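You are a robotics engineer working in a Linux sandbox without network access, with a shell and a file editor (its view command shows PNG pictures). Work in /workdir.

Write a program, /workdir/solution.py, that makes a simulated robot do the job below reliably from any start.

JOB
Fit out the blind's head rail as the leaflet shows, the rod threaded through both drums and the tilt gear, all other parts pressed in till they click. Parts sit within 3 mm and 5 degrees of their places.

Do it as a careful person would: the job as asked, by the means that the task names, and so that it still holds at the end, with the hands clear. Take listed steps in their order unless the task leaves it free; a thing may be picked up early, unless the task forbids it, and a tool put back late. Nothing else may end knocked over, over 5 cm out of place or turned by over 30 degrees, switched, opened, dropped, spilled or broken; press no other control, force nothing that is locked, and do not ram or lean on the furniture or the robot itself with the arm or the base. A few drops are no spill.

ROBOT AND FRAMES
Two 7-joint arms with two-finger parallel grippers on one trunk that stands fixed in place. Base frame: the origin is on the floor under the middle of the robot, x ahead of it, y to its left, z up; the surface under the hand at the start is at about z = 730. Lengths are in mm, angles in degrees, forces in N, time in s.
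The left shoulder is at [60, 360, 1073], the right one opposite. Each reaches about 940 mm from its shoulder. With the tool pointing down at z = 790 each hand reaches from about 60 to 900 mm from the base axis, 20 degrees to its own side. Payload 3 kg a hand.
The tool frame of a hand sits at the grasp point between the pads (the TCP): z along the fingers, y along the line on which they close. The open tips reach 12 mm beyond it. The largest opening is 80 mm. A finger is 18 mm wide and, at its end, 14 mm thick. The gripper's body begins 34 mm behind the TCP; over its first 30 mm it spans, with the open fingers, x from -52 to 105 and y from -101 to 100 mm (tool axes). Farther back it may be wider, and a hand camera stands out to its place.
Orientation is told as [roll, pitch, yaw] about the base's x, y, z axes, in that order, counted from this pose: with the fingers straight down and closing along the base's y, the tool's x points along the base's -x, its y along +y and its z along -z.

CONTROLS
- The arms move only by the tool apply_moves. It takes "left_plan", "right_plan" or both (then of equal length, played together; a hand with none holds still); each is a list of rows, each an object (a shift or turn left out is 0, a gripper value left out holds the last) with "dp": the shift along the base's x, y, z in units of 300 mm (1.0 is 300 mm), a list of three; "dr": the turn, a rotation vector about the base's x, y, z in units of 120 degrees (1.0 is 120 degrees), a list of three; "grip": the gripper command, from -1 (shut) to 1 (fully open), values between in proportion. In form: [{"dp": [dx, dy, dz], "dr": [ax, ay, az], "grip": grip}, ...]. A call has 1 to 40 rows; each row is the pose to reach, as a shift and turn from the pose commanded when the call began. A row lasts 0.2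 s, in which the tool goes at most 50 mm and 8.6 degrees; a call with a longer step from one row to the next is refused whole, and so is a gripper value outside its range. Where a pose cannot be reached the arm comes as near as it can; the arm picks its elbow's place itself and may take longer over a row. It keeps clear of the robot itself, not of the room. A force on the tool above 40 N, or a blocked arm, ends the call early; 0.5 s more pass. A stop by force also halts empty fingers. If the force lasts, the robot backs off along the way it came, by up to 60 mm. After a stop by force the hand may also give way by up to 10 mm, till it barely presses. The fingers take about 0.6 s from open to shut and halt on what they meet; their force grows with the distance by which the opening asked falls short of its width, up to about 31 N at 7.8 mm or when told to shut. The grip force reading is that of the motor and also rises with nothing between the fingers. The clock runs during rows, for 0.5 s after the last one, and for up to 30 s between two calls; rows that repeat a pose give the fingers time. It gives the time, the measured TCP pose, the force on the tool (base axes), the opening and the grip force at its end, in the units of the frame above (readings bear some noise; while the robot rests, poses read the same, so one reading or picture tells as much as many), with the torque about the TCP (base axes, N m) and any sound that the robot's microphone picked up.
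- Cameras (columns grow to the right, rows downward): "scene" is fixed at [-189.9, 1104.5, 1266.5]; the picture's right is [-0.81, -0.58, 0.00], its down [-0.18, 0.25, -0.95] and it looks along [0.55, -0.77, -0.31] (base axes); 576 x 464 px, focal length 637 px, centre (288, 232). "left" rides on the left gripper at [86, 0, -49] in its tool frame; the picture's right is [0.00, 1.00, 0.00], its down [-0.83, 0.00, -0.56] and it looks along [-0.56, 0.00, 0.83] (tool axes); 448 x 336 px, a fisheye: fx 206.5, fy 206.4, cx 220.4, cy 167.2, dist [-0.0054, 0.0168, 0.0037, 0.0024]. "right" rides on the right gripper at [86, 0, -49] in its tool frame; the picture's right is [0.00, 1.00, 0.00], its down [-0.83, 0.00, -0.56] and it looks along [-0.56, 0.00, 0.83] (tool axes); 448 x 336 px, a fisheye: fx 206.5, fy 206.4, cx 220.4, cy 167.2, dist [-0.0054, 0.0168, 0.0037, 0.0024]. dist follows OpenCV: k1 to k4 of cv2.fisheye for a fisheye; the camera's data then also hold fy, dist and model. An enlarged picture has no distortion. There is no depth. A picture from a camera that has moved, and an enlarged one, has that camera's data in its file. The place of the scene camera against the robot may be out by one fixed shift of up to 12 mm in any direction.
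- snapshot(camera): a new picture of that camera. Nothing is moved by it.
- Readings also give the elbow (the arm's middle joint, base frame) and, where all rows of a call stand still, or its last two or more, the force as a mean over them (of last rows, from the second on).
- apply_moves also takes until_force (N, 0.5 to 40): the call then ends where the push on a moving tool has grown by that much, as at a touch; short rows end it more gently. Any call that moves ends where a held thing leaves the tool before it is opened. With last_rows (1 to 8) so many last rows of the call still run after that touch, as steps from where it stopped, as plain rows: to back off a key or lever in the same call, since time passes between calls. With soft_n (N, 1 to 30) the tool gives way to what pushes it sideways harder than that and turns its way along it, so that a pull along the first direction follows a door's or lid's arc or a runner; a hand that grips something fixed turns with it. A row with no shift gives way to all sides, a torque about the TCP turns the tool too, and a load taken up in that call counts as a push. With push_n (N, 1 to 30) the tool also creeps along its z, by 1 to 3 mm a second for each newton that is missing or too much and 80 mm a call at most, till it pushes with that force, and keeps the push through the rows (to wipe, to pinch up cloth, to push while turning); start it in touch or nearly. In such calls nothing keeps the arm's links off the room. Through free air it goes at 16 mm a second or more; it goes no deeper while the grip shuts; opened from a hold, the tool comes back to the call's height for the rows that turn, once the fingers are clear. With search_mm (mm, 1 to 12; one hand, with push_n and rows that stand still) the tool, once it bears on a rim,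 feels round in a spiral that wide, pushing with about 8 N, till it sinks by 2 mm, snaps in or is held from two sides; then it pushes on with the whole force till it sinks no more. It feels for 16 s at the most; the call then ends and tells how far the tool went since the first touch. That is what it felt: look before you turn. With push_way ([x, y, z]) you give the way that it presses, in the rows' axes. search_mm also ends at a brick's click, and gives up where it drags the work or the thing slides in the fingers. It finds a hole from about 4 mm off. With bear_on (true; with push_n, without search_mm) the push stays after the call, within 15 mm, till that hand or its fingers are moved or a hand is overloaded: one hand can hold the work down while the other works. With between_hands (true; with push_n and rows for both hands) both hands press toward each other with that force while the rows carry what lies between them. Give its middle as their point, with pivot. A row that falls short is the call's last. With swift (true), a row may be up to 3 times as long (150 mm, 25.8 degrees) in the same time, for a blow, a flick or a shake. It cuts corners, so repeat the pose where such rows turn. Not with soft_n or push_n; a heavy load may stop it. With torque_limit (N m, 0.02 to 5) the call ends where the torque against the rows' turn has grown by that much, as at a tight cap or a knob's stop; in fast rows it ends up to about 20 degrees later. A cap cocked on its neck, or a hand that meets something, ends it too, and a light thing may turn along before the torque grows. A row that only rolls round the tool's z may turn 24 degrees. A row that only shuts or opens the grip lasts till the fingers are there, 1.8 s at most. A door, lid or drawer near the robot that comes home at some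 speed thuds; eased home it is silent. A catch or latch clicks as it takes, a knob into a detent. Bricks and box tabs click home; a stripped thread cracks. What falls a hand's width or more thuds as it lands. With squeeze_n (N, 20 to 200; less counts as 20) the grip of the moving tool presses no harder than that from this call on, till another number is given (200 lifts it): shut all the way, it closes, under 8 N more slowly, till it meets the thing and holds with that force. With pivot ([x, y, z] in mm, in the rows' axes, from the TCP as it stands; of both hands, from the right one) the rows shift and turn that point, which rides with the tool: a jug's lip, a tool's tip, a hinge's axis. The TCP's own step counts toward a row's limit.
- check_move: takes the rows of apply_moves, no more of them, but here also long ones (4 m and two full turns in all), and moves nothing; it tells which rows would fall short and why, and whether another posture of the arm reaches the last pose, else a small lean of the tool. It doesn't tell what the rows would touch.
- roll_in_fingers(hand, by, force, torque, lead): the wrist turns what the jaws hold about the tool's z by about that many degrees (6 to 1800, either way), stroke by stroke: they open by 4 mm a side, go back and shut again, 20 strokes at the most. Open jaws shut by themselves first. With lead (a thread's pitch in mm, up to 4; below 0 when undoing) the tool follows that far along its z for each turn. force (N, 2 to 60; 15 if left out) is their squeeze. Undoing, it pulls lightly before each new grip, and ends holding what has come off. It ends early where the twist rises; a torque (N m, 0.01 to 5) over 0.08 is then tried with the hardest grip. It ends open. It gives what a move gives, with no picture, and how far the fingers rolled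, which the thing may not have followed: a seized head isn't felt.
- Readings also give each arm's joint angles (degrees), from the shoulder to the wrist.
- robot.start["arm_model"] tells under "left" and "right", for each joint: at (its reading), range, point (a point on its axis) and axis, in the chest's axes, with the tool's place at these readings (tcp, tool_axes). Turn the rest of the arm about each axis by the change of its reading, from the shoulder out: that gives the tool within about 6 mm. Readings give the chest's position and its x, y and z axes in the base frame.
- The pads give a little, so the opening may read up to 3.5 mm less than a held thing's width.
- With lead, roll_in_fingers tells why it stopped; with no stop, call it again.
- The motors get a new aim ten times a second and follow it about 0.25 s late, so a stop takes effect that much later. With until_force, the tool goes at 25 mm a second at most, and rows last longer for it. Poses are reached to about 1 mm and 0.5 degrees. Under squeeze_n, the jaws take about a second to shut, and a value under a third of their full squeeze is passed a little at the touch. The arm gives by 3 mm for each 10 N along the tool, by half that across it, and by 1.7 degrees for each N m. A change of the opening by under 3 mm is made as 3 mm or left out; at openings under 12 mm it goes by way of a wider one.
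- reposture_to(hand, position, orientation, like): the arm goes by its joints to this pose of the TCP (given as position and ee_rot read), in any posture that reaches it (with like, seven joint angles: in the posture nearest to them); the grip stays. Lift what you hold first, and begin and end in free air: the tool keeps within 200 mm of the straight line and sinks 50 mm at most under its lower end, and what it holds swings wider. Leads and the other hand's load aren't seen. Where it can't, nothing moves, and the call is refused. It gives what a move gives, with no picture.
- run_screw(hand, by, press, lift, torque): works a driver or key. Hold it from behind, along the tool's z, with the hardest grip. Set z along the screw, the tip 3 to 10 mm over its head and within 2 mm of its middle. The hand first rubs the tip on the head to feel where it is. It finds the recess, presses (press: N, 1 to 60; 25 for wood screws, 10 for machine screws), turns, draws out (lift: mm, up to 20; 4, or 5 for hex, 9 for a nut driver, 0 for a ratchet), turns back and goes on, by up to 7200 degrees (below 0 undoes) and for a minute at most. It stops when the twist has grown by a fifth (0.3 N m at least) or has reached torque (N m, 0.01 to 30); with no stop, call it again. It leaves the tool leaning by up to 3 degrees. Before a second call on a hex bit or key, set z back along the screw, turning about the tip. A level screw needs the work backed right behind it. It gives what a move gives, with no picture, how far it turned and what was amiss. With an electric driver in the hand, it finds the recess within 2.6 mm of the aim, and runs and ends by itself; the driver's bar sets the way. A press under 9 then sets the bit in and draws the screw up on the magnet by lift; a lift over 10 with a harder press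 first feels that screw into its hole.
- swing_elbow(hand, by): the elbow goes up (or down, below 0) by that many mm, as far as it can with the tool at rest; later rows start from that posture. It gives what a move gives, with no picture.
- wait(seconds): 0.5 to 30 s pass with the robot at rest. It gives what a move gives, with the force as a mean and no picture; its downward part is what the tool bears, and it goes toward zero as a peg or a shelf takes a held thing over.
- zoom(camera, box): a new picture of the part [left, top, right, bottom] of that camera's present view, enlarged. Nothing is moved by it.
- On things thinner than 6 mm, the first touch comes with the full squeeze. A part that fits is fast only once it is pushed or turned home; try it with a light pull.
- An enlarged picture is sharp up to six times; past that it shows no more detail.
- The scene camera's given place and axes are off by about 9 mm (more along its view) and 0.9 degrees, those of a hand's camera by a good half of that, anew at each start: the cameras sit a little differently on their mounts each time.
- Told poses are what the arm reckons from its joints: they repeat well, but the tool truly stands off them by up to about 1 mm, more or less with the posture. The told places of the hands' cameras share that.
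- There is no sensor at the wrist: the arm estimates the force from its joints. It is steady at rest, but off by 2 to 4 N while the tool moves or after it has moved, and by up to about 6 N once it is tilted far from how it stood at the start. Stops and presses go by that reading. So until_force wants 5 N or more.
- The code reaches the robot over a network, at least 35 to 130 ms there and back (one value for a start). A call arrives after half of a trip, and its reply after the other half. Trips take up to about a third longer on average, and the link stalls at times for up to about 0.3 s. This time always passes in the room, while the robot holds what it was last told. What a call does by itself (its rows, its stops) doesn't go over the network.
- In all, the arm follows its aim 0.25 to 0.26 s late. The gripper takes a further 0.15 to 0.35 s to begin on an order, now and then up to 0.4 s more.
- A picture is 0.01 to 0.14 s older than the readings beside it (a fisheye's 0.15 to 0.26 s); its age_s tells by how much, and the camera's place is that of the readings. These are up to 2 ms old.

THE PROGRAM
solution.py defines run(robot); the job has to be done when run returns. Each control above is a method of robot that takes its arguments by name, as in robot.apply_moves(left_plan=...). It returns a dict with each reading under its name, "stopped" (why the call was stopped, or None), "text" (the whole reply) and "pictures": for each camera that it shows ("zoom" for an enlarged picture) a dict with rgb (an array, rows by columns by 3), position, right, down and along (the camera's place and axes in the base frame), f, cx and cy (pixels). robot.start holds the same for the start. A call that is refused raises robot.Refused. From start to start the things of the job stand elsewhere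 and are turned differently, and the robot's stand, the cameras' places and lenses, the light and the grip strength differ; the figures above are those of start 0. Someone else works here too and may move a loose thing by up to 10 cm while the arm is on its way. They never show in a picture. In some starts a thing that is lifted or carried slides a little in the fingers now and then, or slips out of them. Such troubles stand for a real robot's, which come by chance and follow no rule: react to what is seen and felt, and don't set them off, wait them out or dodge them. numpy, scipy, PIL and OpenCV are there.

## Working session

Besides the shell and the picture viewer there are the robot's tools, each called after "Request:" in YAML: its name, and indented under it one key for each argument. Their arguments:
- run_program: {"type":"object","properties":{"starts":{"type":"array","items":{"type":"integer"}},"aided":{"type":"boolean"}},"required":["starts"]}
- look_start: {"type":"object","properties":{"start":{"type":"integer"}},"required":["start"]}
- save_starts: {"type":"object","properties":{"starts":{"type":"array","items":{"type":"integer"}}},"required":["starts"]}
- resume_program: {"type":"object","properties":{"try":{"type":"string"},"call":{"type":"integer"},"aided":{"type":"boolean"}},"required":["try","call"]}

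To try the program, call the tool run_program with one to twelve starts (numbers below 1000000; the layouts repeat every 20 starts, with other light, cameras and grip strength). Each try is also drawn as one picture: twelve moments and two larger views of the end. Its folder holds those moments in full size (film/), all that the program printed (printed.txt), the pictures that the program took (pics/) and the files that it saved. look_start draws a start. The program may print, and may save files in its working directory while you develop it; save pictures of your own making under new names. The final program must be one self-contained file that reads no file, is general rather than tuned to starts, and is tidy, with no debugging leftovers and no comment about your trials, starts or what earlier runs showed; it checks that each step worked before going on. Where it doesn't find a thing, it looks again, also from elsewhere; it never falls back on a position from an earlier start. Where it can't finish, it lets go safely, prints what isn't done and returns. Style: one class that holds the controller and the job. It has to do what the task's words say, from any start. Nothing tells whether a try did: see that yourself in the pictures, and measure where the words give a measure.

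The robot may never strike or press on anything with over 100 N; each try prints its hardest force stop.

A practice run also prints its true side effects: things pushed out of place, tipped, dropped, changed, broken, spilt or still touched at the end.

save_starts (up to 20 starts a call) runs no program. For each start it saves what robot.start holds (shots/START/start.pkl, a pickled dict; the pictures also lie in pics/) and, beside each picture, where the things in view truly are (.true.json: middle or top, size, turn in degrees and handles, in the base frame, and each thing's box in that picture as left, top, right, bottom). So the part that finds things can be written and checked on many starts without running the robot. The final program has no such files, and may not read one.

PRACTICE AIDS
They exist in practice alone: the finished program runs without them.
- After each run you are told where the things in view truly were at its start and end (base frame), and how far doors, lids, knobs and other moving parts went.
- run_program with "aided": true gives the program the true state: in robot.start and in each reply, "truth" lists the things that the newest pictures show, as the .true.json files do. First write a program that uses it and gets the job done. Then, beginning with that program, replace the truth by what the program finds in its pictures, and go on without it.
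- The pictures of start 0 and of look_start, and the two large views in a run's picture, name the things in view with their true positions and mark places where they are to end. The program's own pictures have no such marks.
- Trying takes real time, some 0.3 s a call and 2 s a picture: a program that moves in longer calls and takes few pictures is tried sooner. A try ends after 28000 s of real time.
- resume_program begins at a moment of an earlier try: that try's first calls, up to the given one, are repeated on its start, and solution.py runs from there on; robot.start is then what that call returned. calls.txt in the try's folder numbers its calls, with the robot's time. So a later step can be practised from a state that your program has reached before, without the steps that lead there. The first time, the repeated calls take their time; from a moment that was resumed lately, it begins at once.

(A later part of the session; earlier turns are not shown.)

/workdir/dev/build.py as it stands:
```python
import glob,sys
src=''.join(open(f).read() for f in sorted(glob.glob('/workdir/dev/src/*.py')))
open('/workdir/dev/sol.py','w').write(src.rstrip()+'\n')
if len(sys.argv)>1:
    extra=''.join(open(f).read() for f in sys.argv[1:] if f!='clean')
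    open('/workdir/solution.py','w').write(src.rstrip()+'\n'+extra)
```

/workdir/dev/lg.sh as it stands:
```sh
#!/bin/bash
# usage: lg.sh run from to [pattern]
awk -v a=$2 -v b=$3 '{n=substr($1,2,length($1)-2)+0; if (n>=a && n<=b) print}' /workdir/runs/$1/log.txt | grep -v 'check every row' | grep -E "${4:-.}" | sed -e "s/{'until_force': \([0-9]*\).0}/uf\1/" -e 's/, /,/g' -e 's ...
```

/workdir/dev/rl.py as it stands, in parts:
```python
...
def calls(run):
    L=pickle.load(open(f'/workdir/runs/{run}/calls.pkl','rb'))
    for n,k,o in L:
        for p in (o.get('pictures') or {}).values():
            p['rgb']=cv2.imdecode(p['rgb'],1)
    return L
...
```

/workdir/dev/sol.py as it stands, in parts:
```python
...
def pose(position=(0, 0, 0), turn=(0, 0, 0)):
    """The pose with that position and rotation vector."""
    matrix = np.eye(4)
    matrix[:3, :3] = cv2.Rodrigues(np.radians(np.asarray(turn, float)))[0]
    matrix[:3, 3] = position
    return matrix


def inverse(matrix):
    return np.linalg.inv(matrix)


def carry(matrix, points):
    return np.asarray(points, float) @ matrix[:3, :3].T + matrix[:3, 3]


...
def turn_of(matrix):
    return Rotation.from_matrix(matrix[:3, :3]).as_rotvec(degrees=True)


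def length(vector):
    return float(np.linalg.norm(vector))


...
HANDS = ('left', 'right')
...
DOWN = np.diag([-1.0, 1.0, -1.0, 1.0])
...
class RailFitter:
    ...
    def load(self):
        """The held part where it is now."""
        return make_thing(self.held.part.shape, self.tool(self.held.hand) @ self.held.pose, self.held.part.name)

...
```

```bash
cd /workdir && cat > dev/k1.py <<'EOF'
import pickle,glob,sys,json
import numpy as np
sys.path.insert(0,'/workdir/dev')
from sol import *
def fk(model,q,chest):
    M=np.eye(4); pts=[];axs=[]
    for at,p,a,x in zip(model['at'],model['point'],model['axis'],q):
        a=np.array(a)/length(a); p=np.array(p)
        pts.append(carry(chest@M,p)); axs.append((chest@M)[:3,:3]@a)
        M=M@pose(p,a*(x-at))@pose(-p)
    T=pose(model['tcp']); T[:3,:3]=Rotation.from_matrix(np.array(model['tool_axes']).T).as_matrix()
    return chest@M@T,np.array(pts),np.array(axs)
def tool(o,h):
    return pose(o[h+'_position'],Rotation.from_euler('xyz',o[h+'_ee_rot'],degrees=True).as_rotvec(degrees=True))@DOWN
if __name__=='__main__':
    np.set_printoptions(precision=1,suppress=True,linewidth=170)
    L=pickle.load(open('/workdir/runs/017_start23/calls.pkl','rb'))
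    print([k for k in L[0][2] if 'chest' in k], L[0][2]['chest position'])
    for h in HANDS:
        m=L[0][2]['arm_model'][h]
        T,p,a=fk(m,np.zeros(7),np.eye(4)); print(h);print(np.hstack([p,a]));print(T)
    err=[]
    for n,kw,o in L:
        if n=='apply_moves':
            for h in HANDS:
                T,p,a=fk(L[0][2]['arm_model'][h],o[h+'_joint angles'],pose((0,0,1073)))
                err.append([length(T[:3,3]-o[h+'_position']),length(turn_of(inverse(T)@tool(o,h))),length(p[3]-o[h+'_elbow'])])
    print(np.percentile(err,(50,95,100),axis=0))
    for f in sorted(glob.glob('/workdir/shots/*/pics/*scene.true.json'),key=lambda f:int(f.split('/')[3])):
        J=json.load(open(f)); J=J['things'] if isinstance(J,dict) else J
        print(f.split('/')[3],[ [round(x) for x in t.get('middle',t.get('top'))[:2]] for t in J if 'teal' in t.get('name',t.get('label',''))],end='; ')
EOF
python3 dev/build.py && python3 dev/k1.py
```

```text
['chest position', 'chest axes'] [0.1, -0.1, 1073.0]
left
[[ 60.  360.    0.    0.    0.   -1. ]
 [ 60.  360.    0.   -0.    1.    0. ]
 [ 60.  360.  316.   -0.   -0.   -1. ]
 [142.5 360.1 316.   -0.    1.   -0. ]
 [ 60.  360.1 700.   -0.   -0.   -1. ]
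 [ 60.  360.1 700.   -0.    1.   -0. ]
 [-28.  360.  807.1   0.   -0.   -1. ]]
[[  1.   -0.   -0.  -28. ]
 [  0.    1.    0.  360.1]
 [  0.   -0.    1.  907.1]
 [  0.    0.    0.    1. ]]
right
[[  60.  -360.     0.     0.     0.     1. ]
 [  60.  -360.     0.    -0.     1.     0. ]
 [  60.  -360.   316.    -0.    -0.     1. ]
 [ 142.5 -360.   316.    -0.     1.    -0. ]
 [  60.  -360.   700.    -0.     0.     1. ]
 [  60.  -360.   700.    -0.     1.    -0. ]
 [ -28.1 -360.   807.1    0.     0.     1. ]]
[[   1.    -0.     0.   -28. ]
 [   0.     1.     0.  -360. ]
 [  -0.    -0.     1.   907.1]
 [   0.     0.     0.     1. ]]
[[0.5 0.1 0.5]
 [0.9 0.2 0.8]
 [1.4 0.2 1. ]]Traceback (most recent call last):
  File "/workdir/dev/k1.py", line 31, in <module>
    print(f.split('/')[3],[ [round(x) for x in t.get('middle',t.get('top'))[:2]] for t in J if 'teal' in t.get('name',t.get('label',''))],end='; ')
                                               ~~~~~~~~~~~~~~~~~~~~~~~~~~~~^^^^
TypeError: 'NoneType' object is not subscriptable
```

```bash
cd /workdir && cat > dev/k2.py <<'EOF'
import pickle,glob,sys,json
import numpy as np
sys.path.insert(0,'/workdir/dev')
from k1 import *
np.set_printoptions(precision=1,suppress=True,linewidth=170)
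C=pose((0,0,1073))
def jac(m,q):
    T,p,a=fk(m,q,C)
    return T,np.vstack([np.cross(a,T[:3,3]-p).T/1000,a.T])
data=[]
for run in ('017_start23','017_start25','017_start28','017_start31','017_start24'):
    L=pickle.load(open(f'/workdir/runs/{run}/calls.pkl','rb'))
    last=L[0][2]
    for n,kw,o in L[1:]:
        if n=='apply_moves':
            for h in HANDS:
                if h+'_plan' in kw and not o['stopped'] and 'out of reach' not in o['text'] and len(kw[h+'_plan'])>=6 and 'until_force' not in kw:
                    T0=tool(last,h); rows=[]
                    for r in kw[h+'_plan']:
                        T=pose(turn=np.array(r.get('dr',[0,0,0]))*120)@T0; T[:3,3]=T0[:3,3]+np.array(r.get('dp',[0,0,0]))*300; rows.append(T)
                    data.append((h,L[0][2]['arm_model'][h],np.array(last[h+'_joint angles']),rows,np.array(o[h+'_joint angles'])))
        if 'left_joint angles' in o: last=o
print(len(data))
def sim(m,q,rows,w,k,rest):
    q=q.copy(); lo,hi=np.array(m['range']).T
    for R in rows:
        for it in range(3):
            T,J=jac(m,q); e=np.r_[(R[:3,3]-T[:3,3])/1000,np.radians(turn_of(R@inverse(T)))]
            Jw=J*w; P=w[:,None]*np.linalg.pinv(Jw)
            dq=np.degrees(P@e)
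            if it==0: dq+=(np.eye(7)-P@J)@(k*(rest-q))
            q=np.clip(q+dq,lo,hi)
    return q
if __name__=='__main__':
  for name,w,k in (('plain',np.ones(7),0),('k.02',np.ones(7),.02),('k.1',np.ones(7),.1)):
    E=np.array([np.abs(sim(m,q,rows,w,k,np.array([0,0,0,90,0,73,-45.]))-q1).max() for h,m,q,rows,q1 in data])
    print(name,np.percentile(E,(25,50,75,90,100)))
  for h,m,q,rows,q1 in data[:30]:
    print(h[0],len(rows),q,q1,sim(m,q,rows,np.ones(7),0,q)-q1)
EOF
python3 dev/k2.py
```

```text
222
plain [  0.3   0.6   1.1   2.2 163.2]
k.02 [  0.6   1.2   2.7   4.8 161.2]
k.1 [  2.3   5.3   9.9  20.9 160.3]
r 7 [ 14.4   0.7   5.1 117.9   7.9  84.3  17. ] [ -0.8 -35.5 -10.9 155.   -7.6  60.1  -5.9] [ 0.4 -0.1 -0.5  0.1  0.   0.1 -0. ]
l 6 [  7.4  -1.4   7.9 120.3   6.3  84.4  13.4] [  7.6  11.3   7.9 133.3  -1.2  69.8   1.2] [ 0.  -0.1  0.1  0.  -0.3 -0.   0.1]
l 14 [  7.6  11.3   7.9 133.3  -1.2  69.8   1.2] [  9.5 -13.7  10.7 165.9  13.3  29.8  62.6] [ 0.5 -0.  -0.3  0.2  0.1 -0.6 -0. ]
l 11 [  9.5 -13.7  10.7 165.9  13.3  29.8  62.6] [ 14.9 -14.4   0.7 166.2   0.9  32.2  -0.8] [ 0.1 -0.1  0.   0.1 -0.5  0.2  0.6]
l 14 [ 14.9 -14.4   0.7 166.2   0.9  32.2  -0.8] [ 22.1 -12.8 -11.7 165.6 -14.9  27.5 -81.6] [ 0.4 -0.1 -0.3  0.1 -0.1 -0.1  0.1]
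l 15 [ 22.1 -12.8 -11.7 165.6 -14.9  27.5 -81.6] [-11.  -31.  -12.3 151.7  -7.4  58.7 -17.8] [ 0.3  0.3 -0.2 -0.2 -0.   0.1  0.1]
r 13 [ -0.8 -35.5 -10.9 155.1  -7.5  60.1  -5.9] [ 31.8  36.9  21.2  94.7 -10.4  85.4   7.7] [-0.1 -0.1  0.1  0.2 -0.3 -0.2 -0. ]
r 14 [ 31.8  36.9  21.2  94.7 -10.4  85.4   7.7] [ 35.4  10.5  15.8 136.1   1.7  35.5  70. ] [-0.2 -0.1  0.2  0.3  0.3 -0.6 -0.1]
r 11 [ 35.4  10.5  15.8 136.1   1.7  35.5  70. ] [ 28.1   9.2  21.2 137.6  -5.1  38.2   3.9] [ 0.2 -0.  -0.3  0.  -0.2 -0.1 -0.1]
r 14 [ 28.1   9.2  21.2 137.6  -5.1  38.2   3.9] [ 18.7  12.1  28.  135.5 -17.3  34.4 -79.4] [ 0.5  0.1 -0.4 -0.2 -0.1  0.4  0.4]
l 22 [-11.  -30.9 -12.3 151.7  -7.4  58.7 -17.8] [  2.6   2.8   5.2 114.5   2.4  82.6   6.9] [-0.1  0.   0.  -0.   0.   0.1  0.1]
r 22 [ 18.7  12.1  28.  135.5 -17.3  34.4 -79.4] [ 11.6  11.2  13.3 104.3   6.1  83.2  23.7] [-0.  -0.1  0.2 -0.  -0.2  0.1 -0.1]
r 9 [ 11.6  11.2  13.3 104.3   6.1  83.2  23.7] [ -3.4 -35.4  -8.8 155.2  -5.3  59.8  -8. ] [-1.9  0.2  2.2 -0.   0.9  0.1 -0.5]
l 14 [  2.6   2.8   5.2 114.5   2.3  82.6   6.9] [ 40.6  38.9  17.3 101.5 -15.9  42.1  38.8] [-0.5  0.2  0.6 -0.1 -0.9  0.1  0.1]
l 7 [ 40.7  38.1  17.4 101.2 -15.6  43.3  37.9] [ 35.7  17.6  13.1 135.6  -8.9  27.5  56.1] [-0.6  0.1  0.6 -0.1 -0.   0.1 -0.1]
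l 6 [ 38.9  27.8   9.1 133.1 -13.3  20.2  59.4] [ 36.7  19.2  12.2 135.1  -9.8  26.6  56.8] [-0.2  0.   0.1 -0.3 -0.   0.4  0. ]
l 11 [ 36.7  19.2  12.2 135.1  -9.8  26.6  56.8] [  0.8  33.7   7.9 109.1  -7.2  37.8  -6.4] [-0.3 -0.1  0.3  0.1 -0.2 -0.1 -0.1]
l 8 [  0.5  30.4   8.4 109.3  -6.6  40.5  -7.2] [ -0.7  -8.9   7.5 168.6   3.5  20.3   3.5] [-0.4  0.   0.4 -0.  -0.  -0.  -0.1]
l 6 [ -1.5   8.2   5.2 166.1  -7.6   6.3  11.2] [ -3.1  -5.6   9.7 167.8   2.7  18.3   3.8] [-1.6 -0.2  1.8  0.   0.9  0.2 -0.5]
l 13 [ -3.1  -5.6   9.7 167.8   2.7  18.3   3.8] [-11.4  16.6  11.3 133.8  -6.3  29.7 -85.5] [ 0.5  0.1 -0.5 -0.2  0.1  0.5  0.2]
l 6 [-12.1  14.7  12.3 133.6  -5.5  32.2 -86. ] [-11.6 -11.8  12.4 168.8   6.1  22.8 -94.9] [-0.9 -0.   1.1  0.   1.   0.  -0.9]
l 6 [-13.5   5.7  10.4 167.2  -6.8   7.4 -86.7] [-13.4  -8.5  14.1 168.6   6.5  20.  -95.9] [-2.1 -0.1  2.4 -0.   1.2  0.1 -0.9]
l 12 [-13.4  -8.5  14.1 168.6   6.5  20.  -95.9] [-21.   25.8   4.7 117.9  33.6  50.9 -79.1] [ 0.1 -0.1 -0.2  0.2  0.5 -0.2 -0.5]
l 16 [-20.2  24.3   6.7 120.3  35.3  48.6 -78.1] [  7.2  -1.5  12.5 164.2   1.1  17.1  18.4] [ 1.2  0.  -1.2 -0.1 -0.1  0.3  0.3]
l 6 [ 12.9  14.5   3.2 161.3 -13.    4.   28.8] [  6.5   1.3  12.5 164.   -1.7  14.4  20.5] [-1.4  0.1  1.4 -0.1 -0.1 -0.   0.1]
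l 9 [  6.5   1.3  12.5 164.   -1.7  14.4  20.5] [-12.1 -30.4 -11.1 151.4  -6.7  59.  -18.4] [-1.6 -0.1  1.5  0.2  1.  -0.3 -0.7]
r 16 [ -3.4 -35.4  -8.6 155.2  -5.3  59.9  -7.9] [ 34.3  42.5  15.9  94.8 -15.5  44.9  23.1] [-0.6  0.1  0.7 -0.2 -0.3  0.2  0.2]
r 8 [ 34.2  41.4  16.1  94.6 -14.6  46.2  22.8] [ 38.5  19.   12.6 132.7  -8.1  29.2  57.5] [-0.1  0.1  0.  -0.  -0.4 -0.2  0.4]
r 6 [ 41.   28.8   9.2 130.6 -11.8  21.5  60.2] [ 38.9  20.8  11.9 132.3  -8.7  27.7  57.9] [-0.2 -0.   0.1 -0.1 -0.1  0.1  0. ]
r 13 [ 38.9  20.8  11.9 132.3  -8.7  27.7  57.9] [  5.6 -36.4 -17.2 155.  -11.4  60.7  -2.8] [-1.   0.1  1.1 -0.   0.5 -0.1 -0.3]
```

```bash
cd /workdir && grep -E 'FOUND plug|identify plug' runs/017_start23/log.txt | cut -c1-200; echo; W=170 bash dev/lg.sh 017_start31 23 75 'FOUND lock|choose|confirm|PRINT|best_fit.*' | grep -vE 'best_fit' | head -20; W=170 bash dev/lg.sh 017_start31 60 66; grep -h "robot's body" runs/*/log.txt | grep -v check | wc -l;  grep -c "robot's body" runs/*/log.txt | grep -v ':0'
```

```text
[49] identify plug [583.97, -333.69, 758.0] -> (<[603.5, -322.3, 775.6] [126.6, -2.3, -124.9]>, 0.92) 1.0s
[49] identify plug [518.97, 151.31, 758.0] -> (<[516.8, 159.7, 754.3] [27.7, 9.7, 32.7]>, 0.43) 7.0s
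[49] identify plug [603.97, 416.31, 758.0] -> (<[601.6, 359.1, 772.6] [-71.0, 69.1, 69.9]>, 0.39) 7.5s
[49] identify plug [583.97, 361.31, 758.0] -> (<[579.9, 356.2, 747.1] [0.0, -0.5, 179.7]>, 0.92) 1.1s
[49] FOUND plug [578.69, -322.9, 773.0] [127.13, 0.34, -127.13] 0
[49] FOUND plug [579.77, 355.51, 773.0] [0.0, -0.0, 179.85] 0

[44] FOUND lock [503.54,26.96,757.27] [174.53,9.08,0.3] 0
[44] choose -> None 0.1s
[44] choose -> None 0.0s
[44] choose -> None 1.3s
[44] choose -> None 0.9s
[44] choose -> None 0.9s
[44] choose -> None 0.2s
[46] choose -> {hand=left grip={pose=<[0.0,0.0,-1.0] [3.9,3.9,-89.9]> width=50.00 cost=0.35} opening=64.00} 1.6s
[48] confirm -> None 0.3s
[58] choose -> None 0.0s
[58] choose -> None 0.0s
[60] choose -> {hand=right grip={pose=<[0.0,12.0,-4.0] [23.5,-23.5,87.8]> width=50.00 cost=0.67} opening=60.00} 1.4s
[62] confirm -> None 0.2s
[66] PRINT cord lock: the fingers did not get hold of it
[71] FOUND lock [405.07,-214.17,756.0] [-0.0,0.0,-1.37] 0
[73] choose -> {hand=right grip={pose=<[0.0,0.0,22.0] [0.0,180.0,0.0]> width=30.00 cost=0.00} opening=44.00} 0.3s
[75] confirm -> None 0.3s
[60] choose -> {hand=right grip={pose=<[0.0,12.0,-4.0] [23.5,-23.5,87.8]> width=50.00 cost=0.67} opening=60.00} 1.4s
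[61] t132.0 R n17 p[389.5,-162.5,834.8] r[0.0,-30.0,90.1] F[1.5,1.8,-1.2] o60.1 
[62] best_fit -> (<[387.6,-125.4,765.1] [-178.1,0.6,-0.3]>,0.76) 0.0s
[62] confirm -> None 0.2s
[63] t136.4 R n5 p[387.2,-137.0,768.1] r[0.0,-30.0,89.7] F[-0.7,0.7,-1.9] o60.1 uf12 
[64] t138.3 R n2 p[387.2,-137.1,768.2] r[0.0,-30.0,89.7] F[-0.6,0.6,-1.7] o0.0 
[65] t139.9 R n2 p[387.2,-137.1,768.2] r[0.0,-30.0,89.7] F[-0.5,0.5,-2.0] o60.1 
[66] t141.8 R n6 p[387.2,-164.5,835.0] r[0.0,-30.0,89.7] F[-0.7,1.5,-1.2] o60.1 
[66] rearrange RAISED the fingers did not get hold of it
[66] PRINT cord lock: the fingers did not get hold of it
22
runs/017_start26/log.txt:3
runs/017_start29/log.txt:19
```

View /workdir/runs/017_start26/film.png

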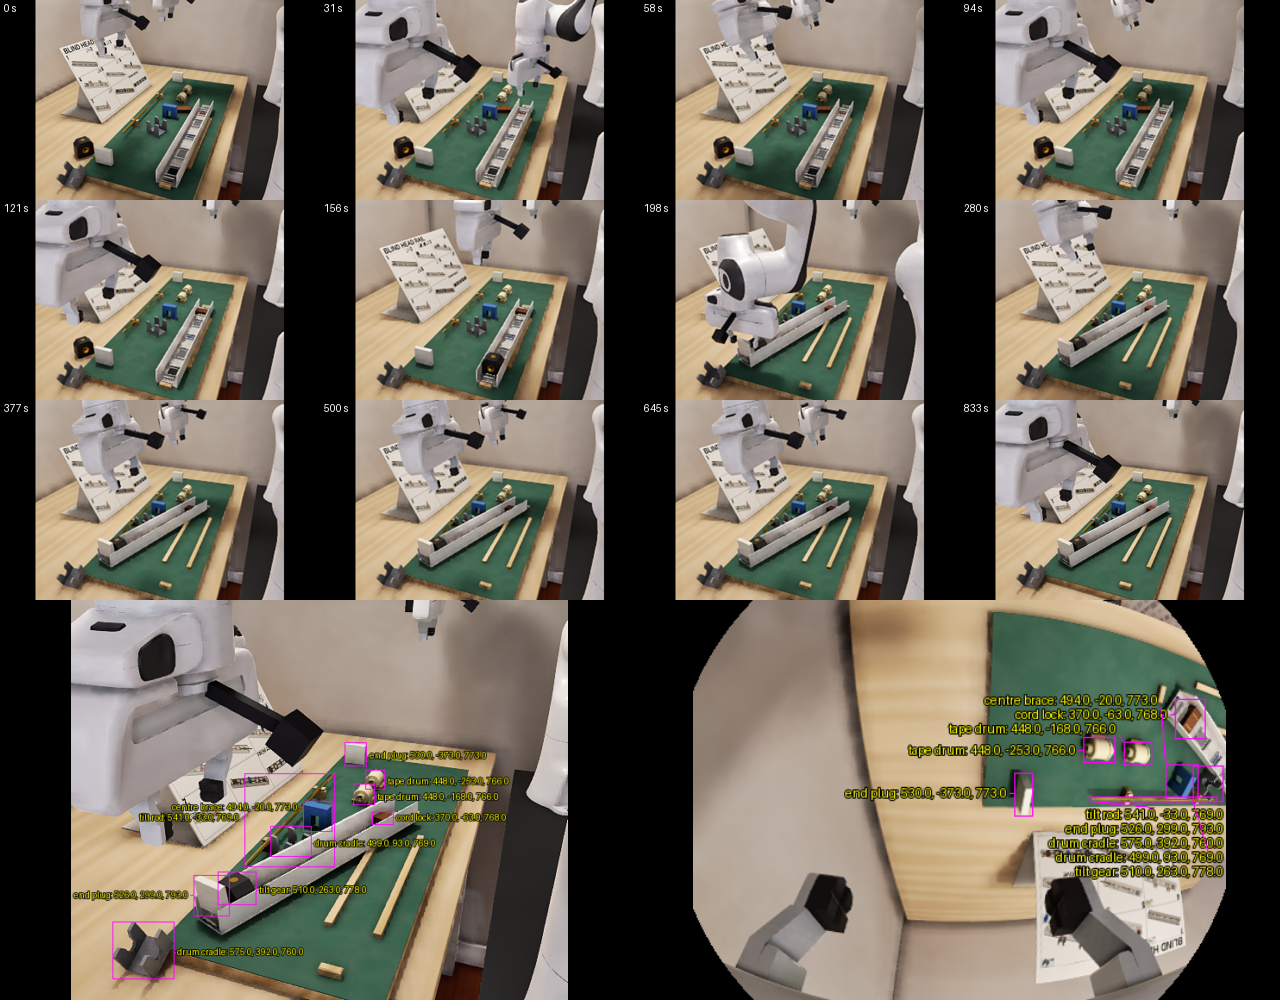

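```bash
cd /workdir && cat dev/t10.py; cat dev/replay.py; grep -n "raised(\|self.route(\|unwind\|reaches(\|PLAIN_JOINTS\|self.travel(" dev/src/*.py | cut -c1-60 | awk -F: '{printf "%s:%s ", substr($1,9,2), $2}'; python3 -c "
import pickle
s=pickle.load(open('/workdir/shots/0/start.pkl','rb'));print(s['arm_model']['left']['range'])"; ls shots
```

```text
from rl import *
import json,glob,time,sys
NAMES={'tape drum':'drum','tilt rod':'rod','cord lock':'lock','end plug':'plug','drum cradle':'cradle','tilt gear':'gear','centre brace':'brace'}
def world(s):
    T={}
    for f in glob.glob(f'/workdir/shots/{s}/pics/*true.json'):
        for t in json.load(open(f))['things']: T[(t['name'],tuple(t['centre']))]=t
    T=list(T.values())
    rod=[t for t in T if 'rod' in t['name']][0]
    B=pose((rod['centre'][0]-121,rod['centre'][1],748))
    fx=[make_thing(SHAPES['board'],B,'board'),make_thing(SHAPES['rail'],B@pose(RAIL_ON_BOARD),'rail'),make_thing(SHAPES['rests'],B,'rests'),make_thing(SHAPES['table'],B,'table')]
    loose=[]
    for t in T:
        if 'leaflet' in t['name']:
            R=pose(turn=(0,0,t['yaw']+90)); c=np.array([*t['centre'][:2],730]); fx.append(make_thing(SHAPES['leaflet'],shifted(R,c-carry(R,(93,0,0))),'leaflet'))
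        if t['name'] not in NAMES: continue
        k=NAMES[t['name']]; sh=SHAPES[k]
        R=pose(turn=(0,0,t['yaw']+90))
        if k=='cradle' and 5<t['tilt']<60: R=pose(turn=(-t['tilt'],0,0))@R
        elif t['tilt']>60 and k!='rod' and k!='drum': R=pose(turn=(0,0,53))@pose(turn=(90,0,0))
        P=shifted(R,np.array(t['centre'])-carry(R,sh.middle))
        loose.append(make_thing(sh,P,k))
    return fx,loose
def seat_pose(rail,kind,y): return rail.pose@pose((0,y,FLOOR+(ROD_HEIGHT-17 if kind=='drum' else 0)))
ORDER=[('lock',-175),('gear',180),('plug',219),('cradle',95),('cradle',-95),('drum',95),('drum',-95),('rod',0),('brace',0),('plug',-219)]
def desc(w):
    tk=w.part.pose@w.grip.pose; pt=w.goal@w.grip.pose
    return f"{w.hand[0]}({w.grip.pose[0,3]:.0f},{w.grip.pose[2,3]:.0f})w{w.grip.width:.0f}+{w.opening-w.grip.width:.0f}/l{180-tilt_of(tk):.0f},{180-tilt_of(pt):.0f}/s{strain(w.hand,tk):.1f},{strain(w.hand,pt):.1f}"
if __name__=='__main__':
  for s in map(int,sys.argv[1:]):
    fx,loose=world(s); fitted=[]; out=[]; t0=time.time()
    for kind,y in ORDER:
        c=[t for t in loose if t.name==kind]
        if not c: out.append(kind+' unseen'); continue
        part=max(c,key=lambda t:t.pose[1,3]); loose=[t for t in loose if t is not part]
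        goal=seat_pose(fx[1],kind,y)
        if kind=='rod': fitted.append(make_thing(part.shape,shifted(goal,(0,0,23)),kind)); continue
        for att in range(4):
            others=fx+loose+fitted
            w=next(transfers(part,seating_grips(kind),[(goal,0),(goal@pose(turn=(0,0,180)),0)],others),None)
            if w:
                if w.grip.cost>0 or att or max(strain(w.hand,part.pose@w.grip.pose),strain(w.hand,w.goal@w.grip.pose))>0.75 or w.opening-w.grip.width<10: out.append(kind+' '+desc(w))
                break
            spots=free_spots(fx[0],others,goal[:3,3])
            for turn in better_turns(part):
                w=next(transfers(part,turning_grips(part,turn),stands_on(part.shape,turn,spots),others),None)
                if w: break
            if not w: out.append(kind+' NONE'); break
            out.append(f'{kind} MOVE {desc(w)} to {(w.goal[:2,3]-fx[0].pose[:2,3]).round().tolist()} tilt {tilt_of(w.goal):.0f}')
            part.pose=w.goal
        fitted.append(make_thing(part.shape,goal,kind))
    print(s,f'{time.time()-t0:.0f}s','; '.join(out),flush=True)
"""Replay a recorded run through the program (as long as it makes the same kinds of calls)."""
from rl import *
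import sol
class Done(Exception): pass
class Player:
    class Refused(Exception): pass
    def __init__(s,L,i): s.L=L; s.i=i; s.start=L[0][2]
    def __getattr__(s,name):
        def call(**kw):
            s.i+=1
            if s.i>=len(s.L) or s.L[s.i][0]!=name: raise Done(f'{s.i} {name}')
            o=s.L[s.i][2]
            if 'refused' in o: raise s.Refused(o['refused'])
            return o
        return call
def job_at(run,step):
    """job restored at the beginning of that step number"""
    L=calls(run); st=pickle.load(open(f'/workdir/runs/{run}/state.pkl','rb'))
    i,s=list(st['states'].items())[step]
    job=RailFitter(Player(L,i))
    mk=lambda T:[make_thing(SHAPES[t[0]],np.array(t[1]),t[0]) for t in T]
    job.mounts,job.casts,job.steps=s['mounts'],s['casts'],s['steps']
    job.fixtures,job.loose,job.fitted=mk(s['things']),mk(s['loose']),mk(s['fitted'])
    job.board,job.rail,job.rests,job.table=job.fixtures[:4]
    job.lenses={h:SimpleNamespace(rgb=np.zeros((336,448,3),np.uint8),**w) for h,w in s['lenses'].items()}
    job.readings=s['readings']
    return job
40:9 50:74 50:84 50:87 50:97 50:103 50:110 50:112 50:117 50:119 50:121 50:126 50:179 60:27 60:60 60:65 60:72 60:99 60:103 60:151 60:185 60:205 60:247 60:264 60:272 60:300 60:366 [[-164.0, 164.0], [-99.0, 99.0], [-164.0, 164.0], [6.0, 174.0], [-164.0, 164.0], [-33.0, 179.0], [-209.0, 119.0]]
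0
1
10
11
12
13
14
15
16
17
18
19
2
3
4
5
6
7
8
9
```

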